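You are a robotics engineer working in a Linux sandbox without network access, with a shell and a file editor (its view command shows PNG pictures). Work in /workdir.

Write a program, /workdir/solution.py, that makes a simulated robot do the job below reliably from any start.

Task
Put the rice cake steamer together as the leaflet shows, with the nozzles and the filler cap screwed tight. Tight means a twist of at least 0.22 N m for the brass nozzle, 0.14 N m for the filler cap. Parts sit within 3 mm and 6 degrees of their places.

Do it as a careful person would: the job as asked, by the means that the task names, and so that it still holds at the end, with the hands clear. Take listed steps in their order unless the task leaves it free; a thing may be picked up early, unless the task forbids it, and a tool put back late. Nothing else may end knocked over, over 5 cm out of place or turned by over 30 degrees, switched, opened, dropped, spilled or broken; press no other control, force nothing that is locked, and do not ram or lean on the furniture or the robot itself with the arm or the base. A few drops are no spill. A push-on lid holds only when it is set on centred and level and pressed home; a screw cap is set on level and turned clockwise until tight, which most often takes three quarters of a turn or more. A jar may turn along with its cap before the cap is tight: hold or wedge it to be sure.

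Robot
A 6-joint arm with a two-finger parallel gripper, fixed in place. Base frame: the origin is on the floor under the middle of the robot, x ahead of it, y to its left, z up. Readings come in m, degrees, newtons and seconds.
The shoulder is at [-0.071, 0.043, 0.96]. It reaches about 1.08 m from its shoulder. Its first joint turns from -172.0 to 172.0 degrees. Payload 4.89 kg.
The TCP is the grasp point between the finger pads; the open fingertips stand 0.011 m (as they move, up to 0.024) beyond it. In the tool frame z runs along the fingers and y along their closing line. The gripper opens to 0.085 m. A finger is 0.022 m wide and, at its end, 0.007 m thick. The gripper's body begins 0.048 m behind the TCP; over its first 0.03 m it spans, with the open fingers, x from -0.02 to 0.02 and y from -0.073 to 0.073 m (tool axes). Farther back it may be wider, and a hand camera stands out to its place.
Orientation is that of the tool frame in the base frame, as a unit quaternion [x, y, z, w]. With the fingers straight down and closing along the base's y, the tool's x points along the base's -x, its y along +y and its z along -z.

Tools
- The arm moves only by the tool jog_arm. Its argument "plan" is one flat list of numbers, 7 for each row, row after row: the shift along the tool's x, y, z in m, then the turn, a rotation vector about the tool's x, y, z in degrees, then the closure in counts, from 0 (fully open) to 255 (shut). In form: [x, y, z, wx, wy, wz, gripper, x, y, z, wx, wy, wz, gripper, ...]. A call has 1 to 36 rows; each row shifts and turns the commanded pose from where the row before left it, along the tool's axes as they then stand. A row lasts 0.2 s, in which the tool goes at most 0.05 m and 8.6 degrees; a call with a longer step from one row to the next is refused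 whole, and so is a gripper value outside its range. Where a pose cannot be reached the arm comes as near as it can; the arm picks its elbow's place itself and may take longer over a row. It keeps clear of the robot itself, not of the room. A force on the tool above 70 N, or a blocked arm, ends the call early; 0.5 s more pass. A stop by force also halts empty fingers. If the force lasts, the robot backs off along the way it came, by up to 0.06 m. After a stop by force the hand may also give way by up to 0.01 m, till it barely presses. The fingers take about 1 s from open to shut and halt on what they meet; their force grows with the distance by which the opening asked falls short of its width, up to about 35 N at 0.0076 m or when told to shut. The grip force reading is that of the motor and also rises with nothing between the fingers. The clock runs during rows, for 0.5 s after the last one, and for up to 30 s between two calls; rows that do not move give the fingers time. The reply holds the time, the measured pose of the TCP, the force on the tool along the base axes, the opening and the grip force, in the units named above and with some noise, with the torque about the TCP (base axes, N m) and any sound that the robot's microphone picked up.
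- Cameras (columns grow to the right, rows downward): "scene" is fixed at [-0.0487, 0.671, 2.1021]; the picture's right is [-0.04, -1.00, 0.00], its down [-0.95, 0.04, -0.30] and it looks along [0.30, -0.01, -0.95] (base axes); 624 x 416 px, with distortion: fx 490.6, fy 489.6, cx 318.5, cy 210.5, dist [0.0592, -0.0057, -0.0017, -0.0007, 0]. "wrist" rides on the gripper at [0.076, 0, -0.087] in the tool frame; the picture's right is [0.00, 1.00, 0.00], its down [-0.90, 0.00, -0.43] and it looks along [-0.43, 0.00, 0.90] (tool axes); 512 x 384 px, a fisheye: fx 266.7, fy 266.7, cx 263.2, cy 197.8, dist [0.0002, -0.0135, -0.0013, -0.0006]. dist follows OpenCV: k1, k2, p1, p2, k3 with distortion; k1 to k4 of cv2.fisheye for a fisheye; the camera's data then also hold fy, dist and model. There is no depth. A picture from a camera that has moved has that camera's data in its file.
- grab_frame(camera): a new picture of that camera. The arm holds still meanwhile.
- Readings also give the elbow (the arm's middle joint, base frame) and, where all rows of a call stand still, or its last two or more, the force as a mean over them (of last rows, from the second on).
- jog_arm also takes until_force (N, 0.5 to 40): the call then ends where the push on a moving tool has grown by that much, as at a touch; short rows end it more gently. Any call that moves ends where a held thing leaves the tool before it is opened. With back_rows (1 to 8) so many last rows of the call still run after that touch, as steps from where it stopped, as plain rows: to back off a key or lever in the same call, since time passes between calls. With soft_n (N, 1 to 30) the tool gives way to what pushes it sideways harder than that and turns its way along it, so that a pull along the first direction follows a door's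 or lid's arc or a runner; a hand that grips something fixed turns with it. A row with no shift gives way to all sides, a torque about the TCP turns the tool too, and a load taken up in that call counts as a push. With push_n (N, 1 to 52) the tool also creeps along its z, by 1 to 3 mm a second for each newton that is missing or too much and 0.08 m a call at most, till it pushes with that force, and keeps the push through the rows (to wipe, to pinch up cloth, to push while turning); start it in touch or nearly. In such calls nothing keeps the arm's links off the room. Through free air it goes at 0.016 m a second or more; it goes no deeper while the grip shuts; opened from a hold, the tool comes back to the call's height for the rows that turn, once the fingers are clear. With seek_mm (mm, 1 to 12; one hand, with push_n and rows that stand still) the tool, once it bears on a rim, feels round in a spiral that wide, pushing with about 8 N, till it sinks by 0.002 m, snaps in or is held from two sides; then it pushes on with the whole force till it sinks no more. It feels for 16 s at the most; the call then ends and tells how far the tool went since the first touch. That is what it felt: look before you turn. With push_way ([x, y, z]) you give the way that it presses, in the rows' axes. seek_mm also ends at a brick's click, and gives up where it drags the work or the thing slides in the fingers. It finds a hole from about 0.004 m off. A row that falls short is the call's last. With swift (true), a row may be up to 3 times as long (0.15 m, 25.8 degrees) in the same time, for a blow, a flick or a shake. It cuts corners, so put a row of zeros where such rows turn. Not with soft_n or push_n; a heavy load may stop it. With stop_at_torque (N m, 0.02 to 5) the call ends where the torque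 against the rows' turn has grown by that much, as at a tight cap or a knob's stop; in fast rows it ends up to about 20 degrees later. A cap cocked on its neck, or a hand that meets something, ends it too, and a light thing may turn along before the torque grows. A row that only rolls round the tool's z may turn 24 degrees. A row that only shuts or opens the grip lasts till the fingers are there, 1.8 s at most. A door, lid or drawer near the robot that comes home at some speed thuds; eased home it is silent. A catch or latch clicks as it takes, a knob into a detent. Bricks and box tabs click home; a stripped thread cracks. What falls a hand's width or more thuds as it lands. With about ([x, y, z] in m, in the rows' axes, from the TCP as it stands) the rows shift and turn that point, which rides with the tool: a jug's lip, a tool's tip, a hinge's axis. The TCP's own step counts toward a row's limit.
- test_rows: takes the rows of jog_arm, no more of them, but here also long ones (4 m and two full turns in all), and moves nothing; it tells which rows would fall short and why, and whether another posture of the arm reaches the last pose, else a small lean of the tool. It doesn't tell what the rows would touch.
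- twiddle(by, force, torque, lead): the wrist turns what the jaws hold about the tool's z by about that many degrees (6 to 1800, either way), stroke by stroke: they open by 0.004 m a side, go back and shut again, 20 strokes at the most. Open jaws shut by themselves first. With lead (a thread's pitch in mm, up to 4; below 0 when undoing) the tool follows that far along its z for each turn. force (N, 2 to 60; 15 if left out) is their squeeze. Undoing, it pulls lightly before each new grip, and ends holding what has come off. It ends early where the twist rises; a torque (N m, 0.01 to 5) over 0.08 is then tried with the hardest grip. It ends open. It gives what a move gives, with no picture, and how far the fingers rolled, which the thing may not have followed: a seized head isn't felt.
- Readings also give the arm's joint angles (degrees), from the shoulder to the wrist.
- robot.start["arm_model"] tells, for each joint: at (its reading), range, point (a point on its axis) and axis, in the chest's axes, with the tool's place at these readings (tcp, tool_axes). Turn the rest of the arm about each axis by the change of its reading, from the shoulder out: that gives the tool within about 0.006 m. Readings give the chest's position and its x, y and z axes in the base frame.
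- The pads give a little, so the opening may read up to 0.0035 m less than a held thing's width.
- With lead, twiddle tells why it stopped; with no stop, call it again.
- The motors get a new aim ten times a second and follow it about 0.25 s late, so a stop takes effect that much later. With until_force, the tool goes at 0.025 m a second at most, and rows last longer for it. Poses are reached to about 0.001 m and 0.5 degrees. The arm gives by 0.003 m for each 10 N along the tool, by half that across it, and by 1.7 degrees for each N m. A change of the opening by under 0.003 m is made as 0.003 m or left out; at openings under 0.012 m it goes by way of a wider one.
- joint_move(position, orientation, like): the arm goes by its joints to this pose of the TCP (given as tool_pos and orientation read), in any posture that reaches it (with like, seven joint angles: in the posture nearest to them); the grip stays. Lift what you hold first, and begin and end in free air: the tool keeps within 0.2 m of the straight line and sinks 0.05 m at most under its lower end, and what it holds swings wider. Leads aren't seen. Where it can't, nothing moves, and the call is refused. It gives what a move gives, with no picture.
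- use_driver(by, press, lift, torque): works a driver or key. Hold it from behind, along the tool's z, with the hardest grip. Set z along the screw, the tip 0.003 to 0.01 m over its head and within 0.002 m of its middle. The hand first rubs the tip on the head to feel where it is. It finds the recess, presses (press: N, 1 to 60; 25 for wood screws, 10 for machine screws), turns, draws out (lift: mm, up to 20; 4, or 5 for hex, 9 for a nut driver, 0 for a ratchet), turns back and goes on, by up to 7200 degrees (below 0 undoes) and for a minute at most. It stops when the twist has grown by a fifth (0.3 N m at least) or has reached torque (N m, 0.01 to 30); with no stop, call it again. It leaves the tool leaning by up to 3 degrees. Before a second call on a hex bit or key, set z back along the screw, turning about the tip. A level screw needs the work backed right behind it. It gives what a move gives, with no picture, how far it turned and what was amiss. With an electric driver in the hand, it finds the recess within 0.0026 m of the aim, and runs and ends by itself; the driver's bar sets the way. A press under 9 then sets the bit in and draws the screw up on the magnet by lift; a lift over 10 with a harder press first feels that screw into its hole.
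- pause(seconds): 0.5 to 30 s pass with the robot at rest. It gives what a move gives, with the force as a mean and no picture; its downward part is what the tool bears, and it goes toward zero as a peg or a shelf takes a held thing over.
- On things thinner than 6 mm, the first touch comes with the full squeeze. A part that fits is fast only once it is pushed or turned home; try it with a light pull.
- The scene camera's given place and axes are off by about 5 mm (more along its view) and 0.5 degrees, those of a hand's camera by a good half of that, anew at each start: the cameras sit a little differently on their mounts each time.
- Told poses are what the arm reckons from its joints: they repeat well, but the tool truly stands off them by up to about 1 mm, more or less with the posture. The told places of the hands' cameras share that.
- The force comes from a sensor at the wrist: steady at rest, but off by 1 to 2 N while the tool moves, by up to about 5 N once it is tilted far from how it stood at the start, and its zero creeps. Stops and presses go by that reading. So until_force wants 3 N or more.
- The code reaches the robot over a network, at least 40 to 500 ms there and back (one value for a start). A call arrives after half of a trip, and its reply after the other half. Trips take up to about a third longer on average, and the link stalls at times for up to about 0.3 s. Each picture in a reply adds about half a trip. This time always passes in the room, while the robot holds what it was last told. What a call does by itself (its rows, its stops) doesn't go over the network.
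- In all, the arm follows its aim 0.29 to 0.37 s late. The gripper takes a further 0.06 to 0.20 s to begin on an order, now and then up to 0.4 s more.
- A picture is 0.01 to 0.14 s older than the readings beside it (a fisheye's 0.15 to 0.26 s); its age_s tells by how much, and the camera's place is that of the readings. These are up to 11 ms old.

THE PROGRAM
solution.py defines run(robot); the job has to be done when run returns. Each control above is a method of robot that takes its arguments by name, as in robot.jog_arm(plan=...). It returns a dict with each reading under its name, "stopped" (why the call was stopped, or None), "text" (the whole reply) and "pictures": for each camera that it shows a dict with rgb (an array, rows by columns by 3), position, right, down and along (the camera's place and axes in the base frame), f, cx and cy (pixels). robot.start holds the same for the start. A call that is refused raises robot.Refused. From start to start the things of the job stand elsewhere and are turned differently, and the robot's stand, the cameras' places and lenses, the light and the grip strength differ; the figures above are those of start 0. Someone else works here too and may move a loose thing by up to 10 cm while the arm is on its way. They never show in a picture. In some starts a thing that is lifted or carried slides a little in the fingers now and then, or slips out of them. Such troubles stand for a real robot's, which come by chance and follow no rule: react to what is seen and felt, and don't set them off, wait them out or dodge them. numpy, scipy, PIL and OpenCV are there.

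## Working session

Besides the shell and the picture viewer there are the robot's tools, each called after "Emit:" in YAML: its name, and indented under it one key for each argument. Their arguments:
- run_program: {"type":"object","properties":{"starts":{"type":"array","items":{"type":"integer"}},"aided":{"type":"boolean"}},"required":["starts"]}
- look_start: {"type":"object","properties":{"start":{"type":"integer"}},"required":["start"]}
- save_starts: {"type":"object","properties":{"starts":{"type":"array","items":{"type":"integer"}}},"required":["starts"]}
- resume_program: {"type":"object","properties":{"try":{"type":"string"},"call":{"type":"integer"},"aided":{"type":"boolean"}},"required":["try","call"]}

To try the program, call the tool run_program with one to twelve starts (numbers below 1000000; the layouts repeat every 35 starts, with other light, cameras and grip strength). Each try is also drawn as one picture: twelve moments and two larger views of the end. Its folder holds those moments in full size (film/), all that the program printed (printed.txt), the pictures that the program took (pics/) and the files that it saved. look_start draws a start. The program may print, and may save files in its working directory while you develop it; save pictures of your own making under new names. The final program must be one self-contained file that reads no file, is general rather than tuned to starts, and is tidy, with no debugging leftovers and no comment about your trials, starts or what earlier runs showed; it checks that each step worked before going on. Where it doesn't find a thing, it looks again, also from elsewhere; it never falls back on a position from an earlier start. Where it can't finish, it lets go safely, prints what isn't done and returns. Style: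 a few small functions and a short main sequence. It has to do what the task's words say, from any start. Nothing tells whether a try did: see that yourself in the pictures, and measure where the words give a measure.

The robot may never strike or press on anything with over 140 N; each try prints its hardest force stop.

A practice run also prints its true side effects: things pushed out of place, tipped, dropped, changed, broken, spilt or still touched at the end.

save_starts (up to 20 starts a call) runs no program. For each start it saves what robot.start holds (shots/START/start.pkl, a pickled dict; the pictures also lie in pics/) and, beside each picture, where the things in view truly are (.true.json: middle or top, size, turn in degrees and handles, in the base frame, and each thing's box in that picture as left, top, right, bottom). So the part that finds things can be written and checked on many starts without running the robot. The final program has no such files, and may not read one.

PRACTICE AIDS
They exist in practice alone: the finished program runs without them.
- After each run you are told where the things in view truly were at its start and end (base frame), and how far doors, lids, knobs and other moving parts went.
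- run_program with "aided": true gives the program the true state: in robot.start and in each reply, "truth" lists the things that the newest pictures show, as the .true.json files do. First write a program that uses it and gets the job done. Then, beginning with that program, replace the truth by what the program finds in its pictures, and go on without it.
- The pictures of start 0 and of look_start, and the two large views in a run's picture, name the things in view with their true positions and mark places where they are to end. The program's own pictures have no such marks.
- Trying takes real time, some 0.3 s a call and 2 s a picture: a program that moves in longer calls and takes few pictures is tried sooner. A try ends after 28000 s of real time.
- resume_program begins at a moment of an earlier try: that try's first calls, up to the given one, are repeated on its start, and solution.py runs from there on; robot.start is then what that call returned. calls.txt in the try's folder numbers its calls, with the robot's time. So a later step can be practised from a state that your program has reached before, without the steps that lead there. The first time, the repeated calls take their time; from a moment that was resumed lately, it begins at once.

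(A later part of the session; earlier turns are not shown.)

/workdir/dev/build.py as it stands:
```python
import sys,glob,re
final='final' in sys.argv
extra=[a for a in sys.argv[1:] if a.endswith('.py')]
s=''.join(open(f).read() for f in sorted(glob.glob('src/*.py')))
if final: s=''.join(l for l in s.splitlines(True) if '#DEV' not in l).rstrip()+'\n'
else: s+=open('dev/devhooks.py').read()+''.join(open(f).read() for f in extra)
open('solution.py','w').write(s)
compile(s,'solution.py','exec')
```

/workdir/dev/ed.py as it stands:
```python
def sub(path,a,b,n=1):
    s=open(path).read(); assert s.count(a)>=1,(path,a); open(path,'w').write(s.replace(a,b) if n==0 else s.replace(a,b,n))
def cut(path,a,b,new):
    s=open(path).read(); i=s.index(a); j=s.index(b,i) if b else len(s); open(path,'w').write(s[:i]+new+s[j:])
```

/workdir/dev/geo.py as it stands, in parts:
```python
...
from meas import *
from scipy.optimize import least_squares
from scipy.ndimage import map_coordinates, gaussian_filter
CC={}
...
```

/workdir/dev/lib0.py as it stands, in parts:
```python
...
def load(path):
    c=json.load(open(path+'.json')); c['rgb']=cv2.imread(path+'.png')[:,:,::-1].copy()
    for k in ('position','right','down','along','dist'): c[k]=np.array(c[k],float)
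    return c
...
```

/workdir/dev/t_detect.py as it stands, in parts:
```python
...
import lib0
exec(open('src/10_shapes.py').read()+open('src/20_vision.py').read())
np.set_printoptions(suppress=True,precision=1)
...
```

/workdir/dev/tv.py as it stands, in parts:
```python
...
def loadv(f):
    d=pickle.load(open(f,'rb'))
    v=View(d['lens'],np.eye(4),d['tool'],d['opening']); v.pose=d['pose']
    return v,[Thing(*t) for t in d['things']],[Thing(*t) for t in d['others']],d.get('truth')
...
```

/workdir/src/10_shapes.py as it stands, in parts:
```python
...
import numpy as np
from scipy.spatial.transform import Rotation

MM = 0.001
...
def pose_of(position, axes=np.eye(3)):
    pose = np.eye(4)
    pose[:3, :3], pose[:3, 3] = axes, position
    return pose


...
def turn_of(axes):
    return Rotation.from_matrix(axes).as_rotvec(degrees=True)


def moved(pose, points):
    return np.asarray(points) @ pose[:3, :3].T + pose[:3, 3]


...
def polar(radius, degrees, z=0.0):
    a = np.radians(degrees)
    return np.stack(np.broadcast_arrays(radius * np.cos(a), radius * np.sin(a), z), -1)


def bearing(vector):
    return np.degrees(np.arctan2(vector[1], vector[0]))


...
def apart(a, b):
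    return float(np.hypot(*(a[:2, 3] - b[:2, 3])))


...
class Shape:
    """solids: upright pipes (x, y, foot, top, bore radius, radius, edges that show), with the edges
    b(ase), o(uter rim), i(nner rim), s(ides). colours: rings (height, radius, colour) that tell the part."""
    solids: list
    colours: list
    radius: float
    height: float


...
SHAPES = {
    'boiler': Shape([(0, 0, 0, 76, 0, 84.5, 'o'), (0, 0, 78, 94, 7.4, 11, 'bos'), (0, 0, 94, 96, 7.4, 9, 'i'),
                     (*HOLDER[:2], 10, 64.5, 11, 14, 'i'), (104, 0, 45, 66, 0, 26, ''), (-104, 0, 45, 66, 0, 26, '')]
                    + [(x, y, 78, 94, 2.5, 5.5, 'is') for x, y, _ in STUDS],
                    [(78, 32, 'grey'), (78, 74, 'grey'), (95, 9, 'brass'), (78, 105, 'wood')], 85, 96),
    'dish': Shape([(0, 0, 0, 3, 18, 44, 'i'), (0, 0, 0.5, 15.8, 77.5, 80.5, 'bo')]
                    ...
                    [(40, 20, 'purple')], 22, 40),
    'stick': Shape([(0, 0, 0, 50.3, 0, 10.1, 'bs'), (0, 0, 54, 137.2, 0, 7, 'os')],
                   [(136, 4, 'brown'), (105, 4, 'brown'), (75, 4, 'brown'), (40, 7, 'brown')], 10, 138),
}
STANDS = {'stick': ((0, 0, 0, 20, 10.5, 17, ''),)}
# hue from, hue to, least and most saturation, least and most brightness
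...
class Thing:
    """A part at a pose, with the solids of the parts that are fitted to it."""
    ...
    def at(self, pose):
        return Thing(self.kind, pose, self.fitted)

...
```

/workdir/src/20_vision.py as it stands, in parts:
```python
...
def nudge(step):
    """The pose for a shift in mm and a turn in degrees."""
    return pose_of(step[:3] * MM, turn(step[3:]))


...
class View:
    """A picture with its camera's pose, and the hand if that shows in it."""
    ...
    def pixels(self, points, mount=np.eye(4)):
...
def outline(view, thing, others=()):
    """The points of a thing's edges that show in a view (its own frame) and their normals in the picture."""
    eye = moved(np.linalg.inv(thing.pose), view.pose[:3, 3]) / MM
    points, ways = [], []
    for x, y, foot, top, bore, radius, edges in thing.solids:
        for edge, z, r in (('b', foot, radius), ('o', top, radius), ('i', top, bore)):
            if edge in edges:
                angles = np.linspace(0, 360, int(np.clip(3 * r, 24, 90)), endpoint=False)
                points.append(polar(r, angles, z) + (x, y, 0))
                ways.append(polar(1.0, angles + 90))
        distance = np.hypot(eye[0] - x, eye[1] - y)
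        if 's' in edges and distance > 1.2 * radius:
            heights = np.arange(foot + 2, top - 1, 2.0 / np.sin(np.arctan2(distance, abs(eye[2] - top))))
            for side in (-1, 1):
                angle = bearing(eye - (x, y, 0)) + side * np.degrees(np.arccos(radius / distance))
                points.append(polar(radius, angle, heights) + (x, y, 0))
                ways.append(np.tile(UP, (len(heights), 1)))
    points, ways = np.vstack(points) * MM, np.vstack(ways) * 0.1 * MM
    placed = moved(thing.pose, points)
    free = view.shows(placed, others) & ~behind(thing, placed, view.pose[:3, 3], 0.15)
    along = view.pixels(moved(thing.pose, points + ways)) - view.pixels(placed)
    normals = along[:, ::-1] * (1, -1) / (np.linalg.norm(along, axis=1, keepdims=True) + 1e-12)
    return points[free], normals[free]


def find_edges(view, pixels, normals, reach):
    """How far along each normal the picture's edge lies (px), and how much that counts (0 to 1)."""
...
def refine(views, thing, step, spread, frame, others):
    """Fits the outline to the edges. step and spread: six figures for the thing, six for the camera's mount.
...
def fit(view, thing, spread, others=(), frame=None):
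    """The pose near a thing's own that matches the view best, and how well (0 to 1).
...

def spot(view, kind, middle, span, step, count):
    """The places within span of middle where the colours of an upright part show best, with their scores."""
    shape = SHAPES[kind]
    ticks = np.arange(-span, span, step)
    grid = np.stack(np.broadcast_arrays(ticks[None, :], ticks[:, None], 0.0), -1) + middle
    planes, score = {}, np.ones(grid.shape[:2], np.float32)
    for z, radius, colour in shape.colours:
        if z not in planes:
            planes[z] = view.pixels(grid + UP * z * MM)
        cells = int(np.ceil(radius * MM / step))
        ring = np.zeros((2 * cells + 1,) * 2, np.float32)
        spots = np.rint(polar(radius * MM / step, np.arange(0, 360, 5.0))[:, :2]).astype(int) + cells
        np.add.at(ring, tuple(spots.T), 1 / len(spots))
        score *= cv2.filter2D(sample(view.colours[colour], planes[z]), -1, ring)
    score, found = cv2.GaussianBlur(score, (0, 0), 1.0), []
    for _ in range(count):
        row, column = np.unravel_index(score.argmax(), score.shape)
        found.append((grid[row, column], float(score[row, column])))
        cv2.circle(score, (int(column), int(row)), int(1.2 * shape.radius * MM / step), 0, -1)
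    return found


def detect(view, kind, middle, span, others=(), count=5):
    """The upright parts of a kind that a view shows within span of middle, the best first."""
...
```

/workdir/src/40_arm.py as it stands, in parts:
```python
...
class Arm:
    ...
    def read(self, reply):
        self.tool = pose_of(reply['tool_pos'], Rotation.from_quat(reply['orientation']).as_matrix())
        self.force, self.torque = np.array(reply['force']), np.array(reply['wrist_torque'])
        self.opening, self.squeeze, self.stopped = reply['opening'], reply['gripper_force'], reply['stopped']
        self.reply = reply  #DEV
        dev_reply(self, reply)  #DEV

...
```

View /workdir/dev/a.png

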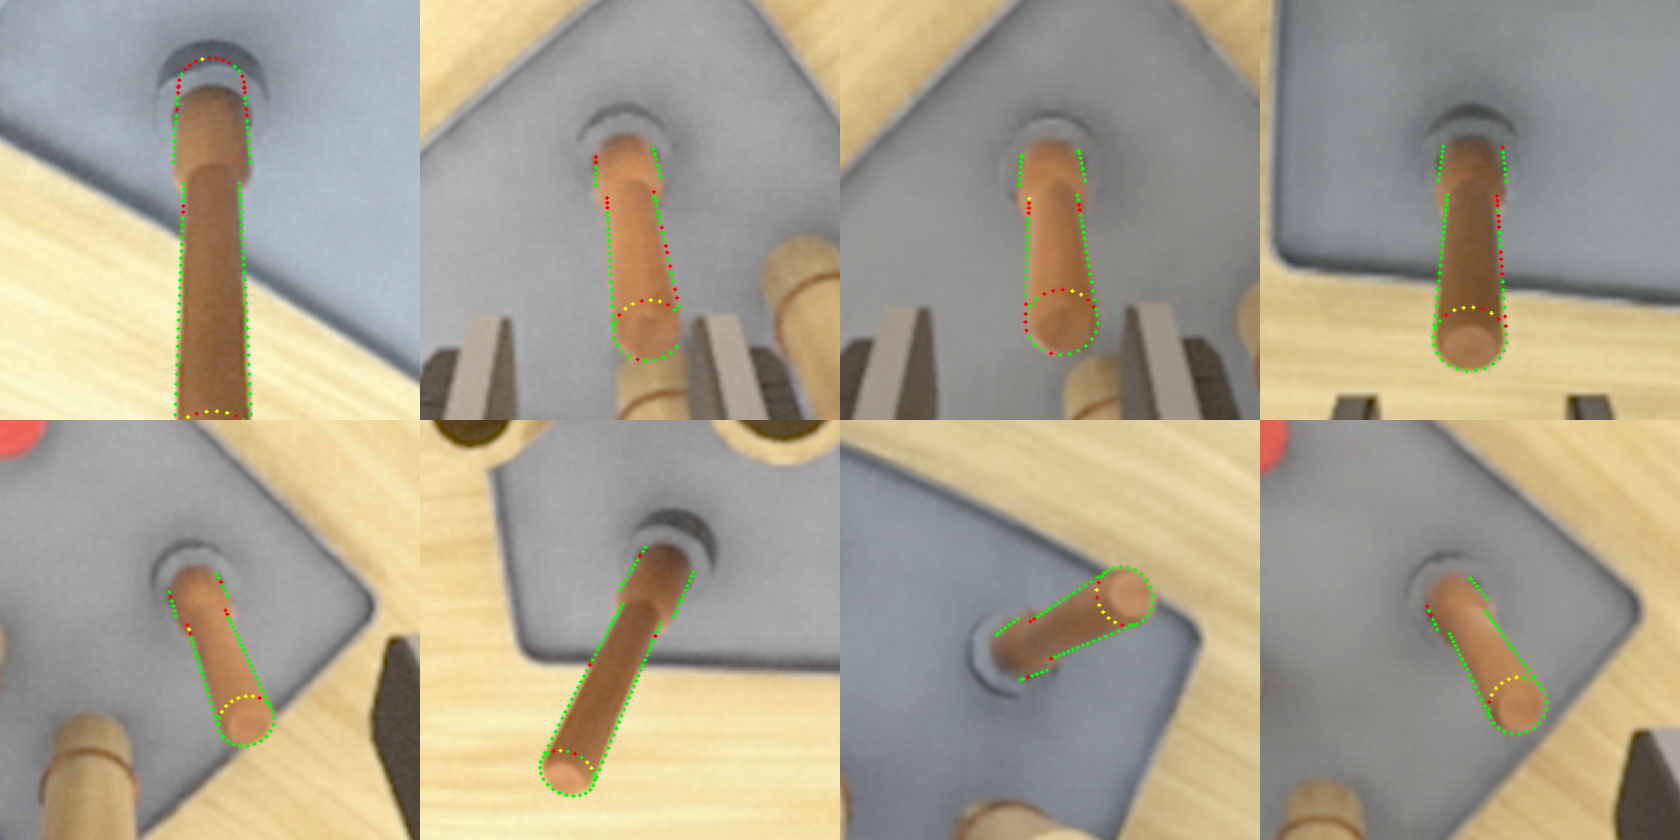

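```bash
cd /workdir; cat > /tmp/e1.py <<'E'
import sys; sys.path.insert(0,'dev')
from ed import *
sub('src/10_shapes.py',"""    b(ase), o(uter rim), i(nner rim), s(ides). colours""","""    b(ase), o(uter rim), f(ar rim), i(nner rim), s(ides). colours""")
sub('src/10_shapes.py',"(0, 0, 54, 137.2, 0, 7, 'os')]","(0, 0, 54, 136.6, 0, 7, 'fs')]")
sub('src/10_shapes.py',"(0, 0, 0, 20, 10.5, 17, '')","(0, 0, 0, 20, 10.5, 17, 'i')")
cut('src/20_vision.py',"        for edge, z, r in (('b'","        if 's' in edges","""        toward, distance = bearing(eye - (x, y, 0)), np.hypot(eye[0] - x, eye[1] - y)
        for edge, z, r in (('b', foot, radius), ('o', top, radius), ('f', top, radius), ('i', top, bore)):
            if edge in edges:
                angles = np.linspace(0, 360, int(np.clip(3 * r, 24, 90)), endpoint=False)
                if edge == 'f':
                    angles = toward + 90 + angles / 2
                points.append(polar(r, angles, z) + (x, y, 0))
                ways.append(polar(1.0, angles + 90))
""")
sub('src/20_vision.py',"angle = bearing(eye - (x, y, 0)) + side","angle = toward + side")
E
python3 /tmp/e1.py; python3 dev/build.py; cat dev/tune.py; cat > dev/t5.py <<'E'
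exec(open('dev/tv.py').read())
import itertools
cases=[]
for f in sorted(glob.glob('runs/012_start[134]/v*pick_stick.pkl')+glob.glob('runs/011_start0/v*pick_stick.pkl')+glob.glob('runs/012_start[134]/v*_loose.pkl')+glob.glob('runs/011_start0/v*_loose.pkl')):
    v,T,O,tr=loadv(f); t=[t for t in tr or [] if 'stick' in t['name']]
    if t:
        p=pose_of([*t[0]['centre'][:2],0.744-0.0019*('start1' in f)])
        if len(outline(v,Thing('stick',p,STANDS['stick']))[0])>40: cases.append((f,v,p))
print(len(cases))
for top,r,sz,sr,tz in [(136.6,7,20,10.5,50.3),(135.5,7,20,10.5,50.3),(137.5,7,20,10.5,50.3),(136.6,7,18,10.5,50.3),(136.6,7,22,10.5,50.3),(136.6,7,16,10.5,50.3),(136.6,7,20,11.2,50.3),(136.6,7,14,10.5,50.3),(136.6,6.8,18,10.5,50.3)]:
    SHAPES['stick'].solids=[(0,0,0,tz,0,10.1,'bs'),(0,0,54,top,0,r,'fs')]
    q=[];e=[]
    for f,v,p in cases:
        pose,qq=fit(v,Thing('stick',p,((0,0,0,sz,sr,17,'i'),)),(2,2,0.3,0,0,0)); q.append(qq); e.append(apart(pose,p)*1000)
    print(top,r,sz,sr,'%.3f'%np.mean(q),np.round(q,2),'%.2f'%np.mean(e))
E
python3 dev/t5.py
```

```text
exec(open('dev/tv.py').read())
import copy
kind=sys.argv[1]
MODELS={
'sleeve':(lambda p:[(0,0,p[0],p[1],17.75,p[2],'bos'),(0,0,p[1]-1,p[3],p[4],21,'i')],[0,39.5,22,39.5,17.75]),
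'cap':(lambda p:[(0,0,p[0],p[1],0,p[2],'bos')],[0,20.5,16]),
'nozzle':(lambda p:[(0,0,p[0],p[1],6,p[2],'bos'),(0,0,p[1],p[3],6,p[4],'os'),(0,0,p[3],p[5],p[6],9,'i')],[0,12,18,30,11,32,6.2]),
'tube':(lambda p:[(0,0,p[0],36,11.6,p[1],'bs'),(0,0,37,p[2],11.6,p[3],'o'),(0,0,40,p[4],11.6,p[1],'os'),(0,0,p[4],p[5],p[6],15,'i')],[0,17,39,20,108,110,11.6]),
'stick':(lambda p:[(0,0,p[0],p[1],0,p[2],'bs'),(0,0,p[1]+4,p[3],0,p[4],'os')],[0,50,10,137,7]),
'dish':(lambda p:[(0,0,0,p[0],p[1],44,'i'),(0,0,p[2],p[3],p[4],p[5],'bo')]+[(x,y,0,p[0],p[6],9,'i') for x,y,_ in STUDS],[3,18,0,16,77.5,80.5,6.75])}
make,p=MODELS[kind]; p=np.array(p,float)
D=[]
for f in sorted(sum((glob.glob('runs/%s/v*_%s.pkl'%(r,kind)) for r in sys.argv[2:]),[])):
    v,T,O,tr=loadv(f); t=T[0]
    c=[x for x in tr if NAMES.get(x['name'])==kind]
    if not c: continue
    c=min(c,key=lambda x:np.linalg.norm(t.foot[:2]-x['centre'][:2]))
    if c['tilt']>1: continue
    h=SHAPES[kind].height/2000
    mid=moved(t.pose,UP*h); t.pose=shifted(t.pose,UP*(c['centre'][2]-0.0005-mid[2]))
    if 'pick' in f and kind=='stick': continue
    D.append((v,t,[o for o in O if apart(o.pose,t.pose)>0.01 or o.kind=='boiler'],'held' in f))
def score(p,update=False):
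    SHAPES[kind].solids=make(p); out=[]
    for v,t,O,held in D:
        sp=np.array([2,2,0,.7*held,.7*held,0]+[0]*6)
        _,pose,q=refine([v],t,np.zeros(12),sp,pose_of(t.foot),O)
        pts,n=outline(v,t.at(pose),O); g,w=find_edges(v,v.pixels(moved(pose,pts)),n,1.5)
        out.append((np.mean(np.minimum(2*w,1)*np.exp(-g*g/0.5)),q))
        if update: t.pose=pose
    return np.mean(out,0)
best=score(p,True); print(len(D),p,best)
for step in (0.8,0.4,0.4,0.2,0.2):
    for i in range(len(p)):
        for d in (step,-step):
            q=p.copy(); q[i]+=d; s=score(q)
            if s[0]>best[0]+0.001: p,best=q,s; break
    best=score(p,True)
print(kind,p,best)
12
136.6 7 20 10.5 0.925 [0.98 0.87 0.98 0.81 0.95 0.97 0.9  0.94 0.9  0.89 0.99 0.91] 1.20
135.5 7 20 10.5 0.938 [0.98 0.92 0.98 0.84 0.94 0.97 0.92 0.97 0.91 0.9  0.96 0.96] 1.02
137.5 7 20 10.5 0.889 [0.93 0.81 1.   0.77 0.92 0.92 0.89 0.94 0.9  0.85 0.94 0.79] 1.44
136.6 7 18 10.5 0.914 [0.96 0.86 0.98 0.81 0.93 0.98 0.9  0.95 0.91 0.88 0.95 0.85] 1.23
136.6 7 22 10.5 0.927 [0.97 0.89 1.   0.81 0.95 0.97 0.9  0.94 0.9  0.89 0.95 0.95] 1.25
136.6 7 16 10.5 0.868 [0.96 0.81 0.98 0.73 0.87 0.87 0.84 0.96 0.88 0.81 0.89 0.82] 1.25
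136.6 7 20 11.2 0.904 [0.95 0.88 0.97 0.85 0.91 0.96 0.82 0.98 0.89 0.84 0.96 0.84] 1.16
136.6 7 14 10.5 0.842 [0.95 0.79 0.99 0.73 0.82 0.86 0.76 0.94 0.85 0.78 0.89 0.76] 1.17
136.6 6.8 18 10.5 0.924 [0.97 0.88 0.98 0.85 0.93 0.97 0.92 0.93 0.91 0.9  0.96 0.91] 1.13
```

```bash
cd /workdir; cat > /tmp/e2.py <<'E'
import sys; sys.path.insert(0,'dev')
from ed import *
sub('src/10_shapes.py',"(0, 0, 54, 136.6, 0, 7, 'fs')]","(0, 0, 54, 135.5, 0, 7, 'fs')]")
sub('src/10_shapes.py',"(0, 0, 0, 20, 10.5, 17, 'i')","(0, 0, 0, 21, 10.5, 17, 'i')")
sub('src/10_shapes.py',"from scipy.spatial","from scipy.optimize import least_squares\nfrom scipy.spatial")
sub('src/20_vision.py',"def spot(view,",'''def find_mount(views, thing, spread):
    """The pose of a thing and the mount of the camera that fit all the views, and how well.
    spread: how far off the thing may be, as for fit."""
    frame, spread = pose_of(thing.foot), np.r_[spread, 3, 3, 3, 0.5, 0.5, 0.5]
    marks = np.array([(x, y, top) for x, y, _, top, *_ in thing.solids]) * MM
    fits = [fit(view, thing, (6, 6, 4, 0, 0, 2)) for view in views]

    def gaps(step):
        placed = moved(frame @ nudge(step[:6]) @ np.linalg.inv(frame) @ thing.pose, marks)
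        return np.concatenate([quality ** 4 * (view.pixels(placed, nudge(step[6:])) - view.pixels(moved(pose, marks)))
                               for view, (pose, quality) in zip(views, fits)] + [step / (spread + 0.01)], None)

    step = least_squares(gaps, np.zeros(12), loss='soft_l1').x * (spread > 0)
    for _ in range(2):
        step, pose, quality = refine(views, thing, step, spread, frame, ())
    return pose, nudge(step[6:]), quality


def spot(view,''')
E
python3 /tmp/e2.py; python3 dev/build.py; cat > dev/t6.py <<'E'
exec(open('dev/tv.py').read())
import json
CAM=pose_of((0.076,0,-0.087),Rotation.from_matrix(np.array([[0,1,0],[-.9,0,-.43],[-.43,0,.9]]).T).as_matrix())
def picview(f):
    d=json.load(open(f)); d['rgb']=cv2.imread(f[:-4]+'png')[:,:,::-1]
    v=View(d); v.tool=v.pose@np.linalg.inv(CAM); v.opening=0.085; return v
for r in sys.argv[1:]:
    fs=[f for f in sorted(glob.glob(f'runs/{r}/pics/*_wrist.json')) if 'true' not in f][1:7]
    V=[picview(f) for f in fs]
    p=[float(x) for x in open(f'runs/{r}/printed.txt').readline().split('[')[1].split(']')[0].split()]
    t0=time.time()
    pose,q,_=detect(V[0],'boiler',np.array(p),0.3,count=2)[0]
    b=Thing('boiler',pose)
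    print(r,pose[:3,3],'%.2f'%q,'t %.1f'%(time.time()-t0),[round(fit(v,b,(6,6,4,0,0,2))[1],2) for v in V[1:]])
    for sz in (3,0):
        t0=time.time(); pose,m,q=find_mount(V[1:],b,(5,5,sz,0,0,5))
        print('   ',pose[:3,3],m[:3,3]*1000,turn_of(m[:3,:3]),'%.3f'%q,'t %.1f'%(time.time()-t0))
E
python3 dev/t6.py 011_start0 012_start1 012_start2 012_start3 012_start4
```

```text
011_start0 [0.4603 0.7714 0.74  ] 0.85 t 2.4 [0.92, 0.94, 0.99, 0.94, 0.99]
    [0.4617 0.7713 0.7394] [ 0.0492 -1.0235 -2.3588] [-0.3022 -0.258  -0.2623] 0.966 t 1.3
    [0.4617 0.7712 0.74  ] [ 0.0219 -0.8161 -2.9413] [-0.3009 -0.2471 -0.2869] 0.957 t 1.3
012_start1 [0.4631 0.795  0.74  ] 0.81 t 4.6 [0.89, 0.96, 0.99, 0.93, 0.97]
    [0.4623 0.7946 0.738 ] [-1.4225 -1.561  -2.1321] [-0.1112  0.3989  0.145 ] 0.960 t 1.2
    [0.4621 0.7942 0.74  ] [-1.4343 -1.0121 -3.889 ] [-0.138   0.3893  0.2287] 0.920 t 1.3
012_start2 [0.5627 0.57   0.74  ] 0.87 t 5.3 [0.85, 0.92, 0.97, 0.9, 0.96]
    [0.5649 0.5763 0.7393] [1.2071 2.6489 5.0241] [-0.4713  0.2587  0.2883] 0.918 t 1.5
    [0.5648 0.5762 0.74  ] [1.1994 2.89   4.3437] [-0.4697  0.248   0.3527] 0.926 t 1.5
012_start3 [0.4028 0.7152 0.74  ] 0.80 t 4.5 [0.91, 0.93, 0.99, 0.91, 0.99]
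    [0.4003 0.7145 0.7403] [ 1.4669 -2.5621  3.4058] [-0.2525  0.1389  0.142 ] 0.939 t 0.8
    [0.4003 0.7146 0.74  ] [ 1.407  -2.6611  3.6807] [-0.254   0.1518  0.1779] 0.939 t 0.8
012_start4 [0.5029 0.6365 0.74  ] 0.80 t 3.2 [0.95, 0.92, 0.99, 0.95, 0.98]
    [0.5033 0.6414 0.7406] [ 0.5689  3.5681 -2.5304] [-0.2148  0.3961  0.024 ] 0.949 t 0.8
    [0.5033 0.6414 0.74  ] [ 0.5913  3.4148 -1.9475] [-0.2011  0.3792  0.0775] 0.948 t 0.8
```

```bash
cd /workdir; cat > dev/t7.py <<'E'
sys_argv=__import__('sys').argv; runs=sys_argv[1:]; del sys_argv[1:]
exec(open('dev/t6.py').read())
def resid(V,b,m):
    g=[]
    for v in V:
        v2=View.__new__(View); v2.__dict__=dict(v.__dict__); v2.pose=v.pose@m
        p,n=outline(v2,b); gg,w=find_edges(v2,v2.pixels(moved(b.pose,p)),n,1.5); g.append(np.average(np.exp(-gg*gg/0.3),weights=w))
    return np.round(g,2)
for r in runs:
    fs=[f for f in sorted(glob.glob(f'runs/{r}/pics/*_wrist.json')) if 'true' not in f][1:7]
    V=[picview(f) for f in fs]
    p=[float(x) for x in open(f'runs/{r}/printed.txt').readline().split('[')[1].split(']')[0].split()]
    pose,q,_=detect(V[0],'boiler',np.array(p),0.3,count=2)[0]
    b=Thing('boiler',pose); f0=V[1].lens['f']; print(r,f0,V[1].lens['fy'],V[1].lens['dist'],V[1].lens['cx'],V[1].lens['cy'])
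    for k in (0.99,0.995,1,1.005,1.01):
        for v in V: v.lens['f']=v.lens['fy']=f0*k
        for sz in (3,0):
            pose,m,q=find_mount(V[1:],b,(5,5,sz,0,0,5)); rr=resid(V[1:],b.at(pose),m)
            print('   ',k,pose[2,3].round(4),(m[:3,3]*1000).round(1),'%.3f %.3f'%(q,rr.mean()),end=' |')
        print()
E
python3 dev/t7.py 011_start0 012_start1 012_start2 012_start3
```

```text
011_start0 266.7 266.7 [0.0002, -0.0135, -0.0013, -0.0006] 263.2 197.8
    0.99 0.7395 [ 0.  -1.2 -0.2] 0.967 0.748 |    0.99 0.74 [ 0.1 -1.  -0.7] 0.962 0.742 |
    0.995 0.7394 [-0.  -1.1 -1.3] 0.966 0.734 |    0.995 0.74 [ 0.1 -0.9 -1.8] 0.962 0.734 |
    1 0.7394 [ 0.  -1.  -2.4] 0.966 0.728 |    1 0.74 [ 0.  -0.8 -2.9] 0.957 0.732 |
    1.005 0.7394 [ 0.1 -0.9 -3.5] 0.962 0.726 |    1.005 0.74 [ 0.1 -0.8 -4.1] 0.954 0.716 |
    1.01 0.7393 [ 0.1 -0.9 -4.6] 0.956 0.714 |    1.01 0.74 [ 0.2 -0.7 -5.2] 0.946 0.710 |
012_start1 266.7 266.7 [0.0002, -0.0135, -0.0013, -0.0006] 263.2 197.8
    0.99 0.7381 [-1.5 -1.7  0.1] 0.963 0.700 |    0.99 0.74 [-1.5 -1.1 -1.6] 0.935 0.646 |
    0.995 0.7381 [-1.5 -1.5 -1.1] 0.964 0.696 |    0.995 0.74 [-1.5 -1.  -2.8] 0.926 0.644 |
    1 0.738 [-1.4 -1.6 -2.1] 0.960 0.694 |    1 0.74 [-1.4 -1.  -3.9] 0.920 0.638 |
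    1.005 0.738 [-1.5 -1.5 -3.2] 0.955 0.688 |    1.005 0.74 [-1.5 -0.9 -5. ] 0.916 0.632 |
    1.01 0.738 [-1.5 -1.4 -4.4] 0.935 0.684 |    1.01 0.74 [-1.4 -0.9 -6.2] 0.912 0.624 |
012_start2 266.7 266.7 [0.0002, -0.0135, -0.0013, -0.0006] 263.2 197.8
    0.99 0.7393 [1.2 2.3 7.2] 0.939 0.662 |    0.99 0.74 [1.2 2.5 6.6] 0.934 0.658 |
    0.995 0.7392 [1.2 2.5 6.2] 0.926 0.652 |    0.995 0.74 [1.2 2.7 5.5] 0.927 0.654 |
    1 0.7393 [1.2 2.6 5. ] 0.918 0.650 |    1 0.74 [1.2 2.9 4.3] 0.926 0.644 |
    1.005 0.7392 [1.3 2.7 4. ] 0.925 0.646 |    1.005 0.74 [1.2 3.  3.2] 0.916 0.650 |
    1.01 0.7391 [1.3 2.8 3. ] 0.919 0.644 |    1.01 0.74 [1.2 3.1 2.2] 0.915 0.630 |
012_start3 266.7 266.7 [0.0002, -0.0135, -0.0013, -0.0006] 263.2 197.8
    0.99 0.7404 [ 1.4 -2.7  5.5] 0.950 0.690 |    0.99 0.74 [ 1.4 -2.9  5.8] 0.943 0.688 |
    0.995 0.7403 [ 1.4 -2.7  4.5] 0.942 0.682 |    0.995 0.74 [ 1.5 -2.7  4.8] 0.948 0.678 |
    1 0.7403 [ 1.5 -2.6  3.4] 0.939 0.680 |    1 0.74 [ 1.4 -2.7  3.7] 0.939 0.674 |
    1.005 0.7402 [ 1.5 -2.5  2.4] 0.942 0.680 |    1.005 0.74 [ 1.4 -2.5  2.6] 0.942 0.670 |
    1.01 0.7402 [ 1.5 -2.4  1.3] 0.936 0.664 |    1.01 0.74 [ 1.5 -2.4  1.5] 0.924 0.666 |
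```

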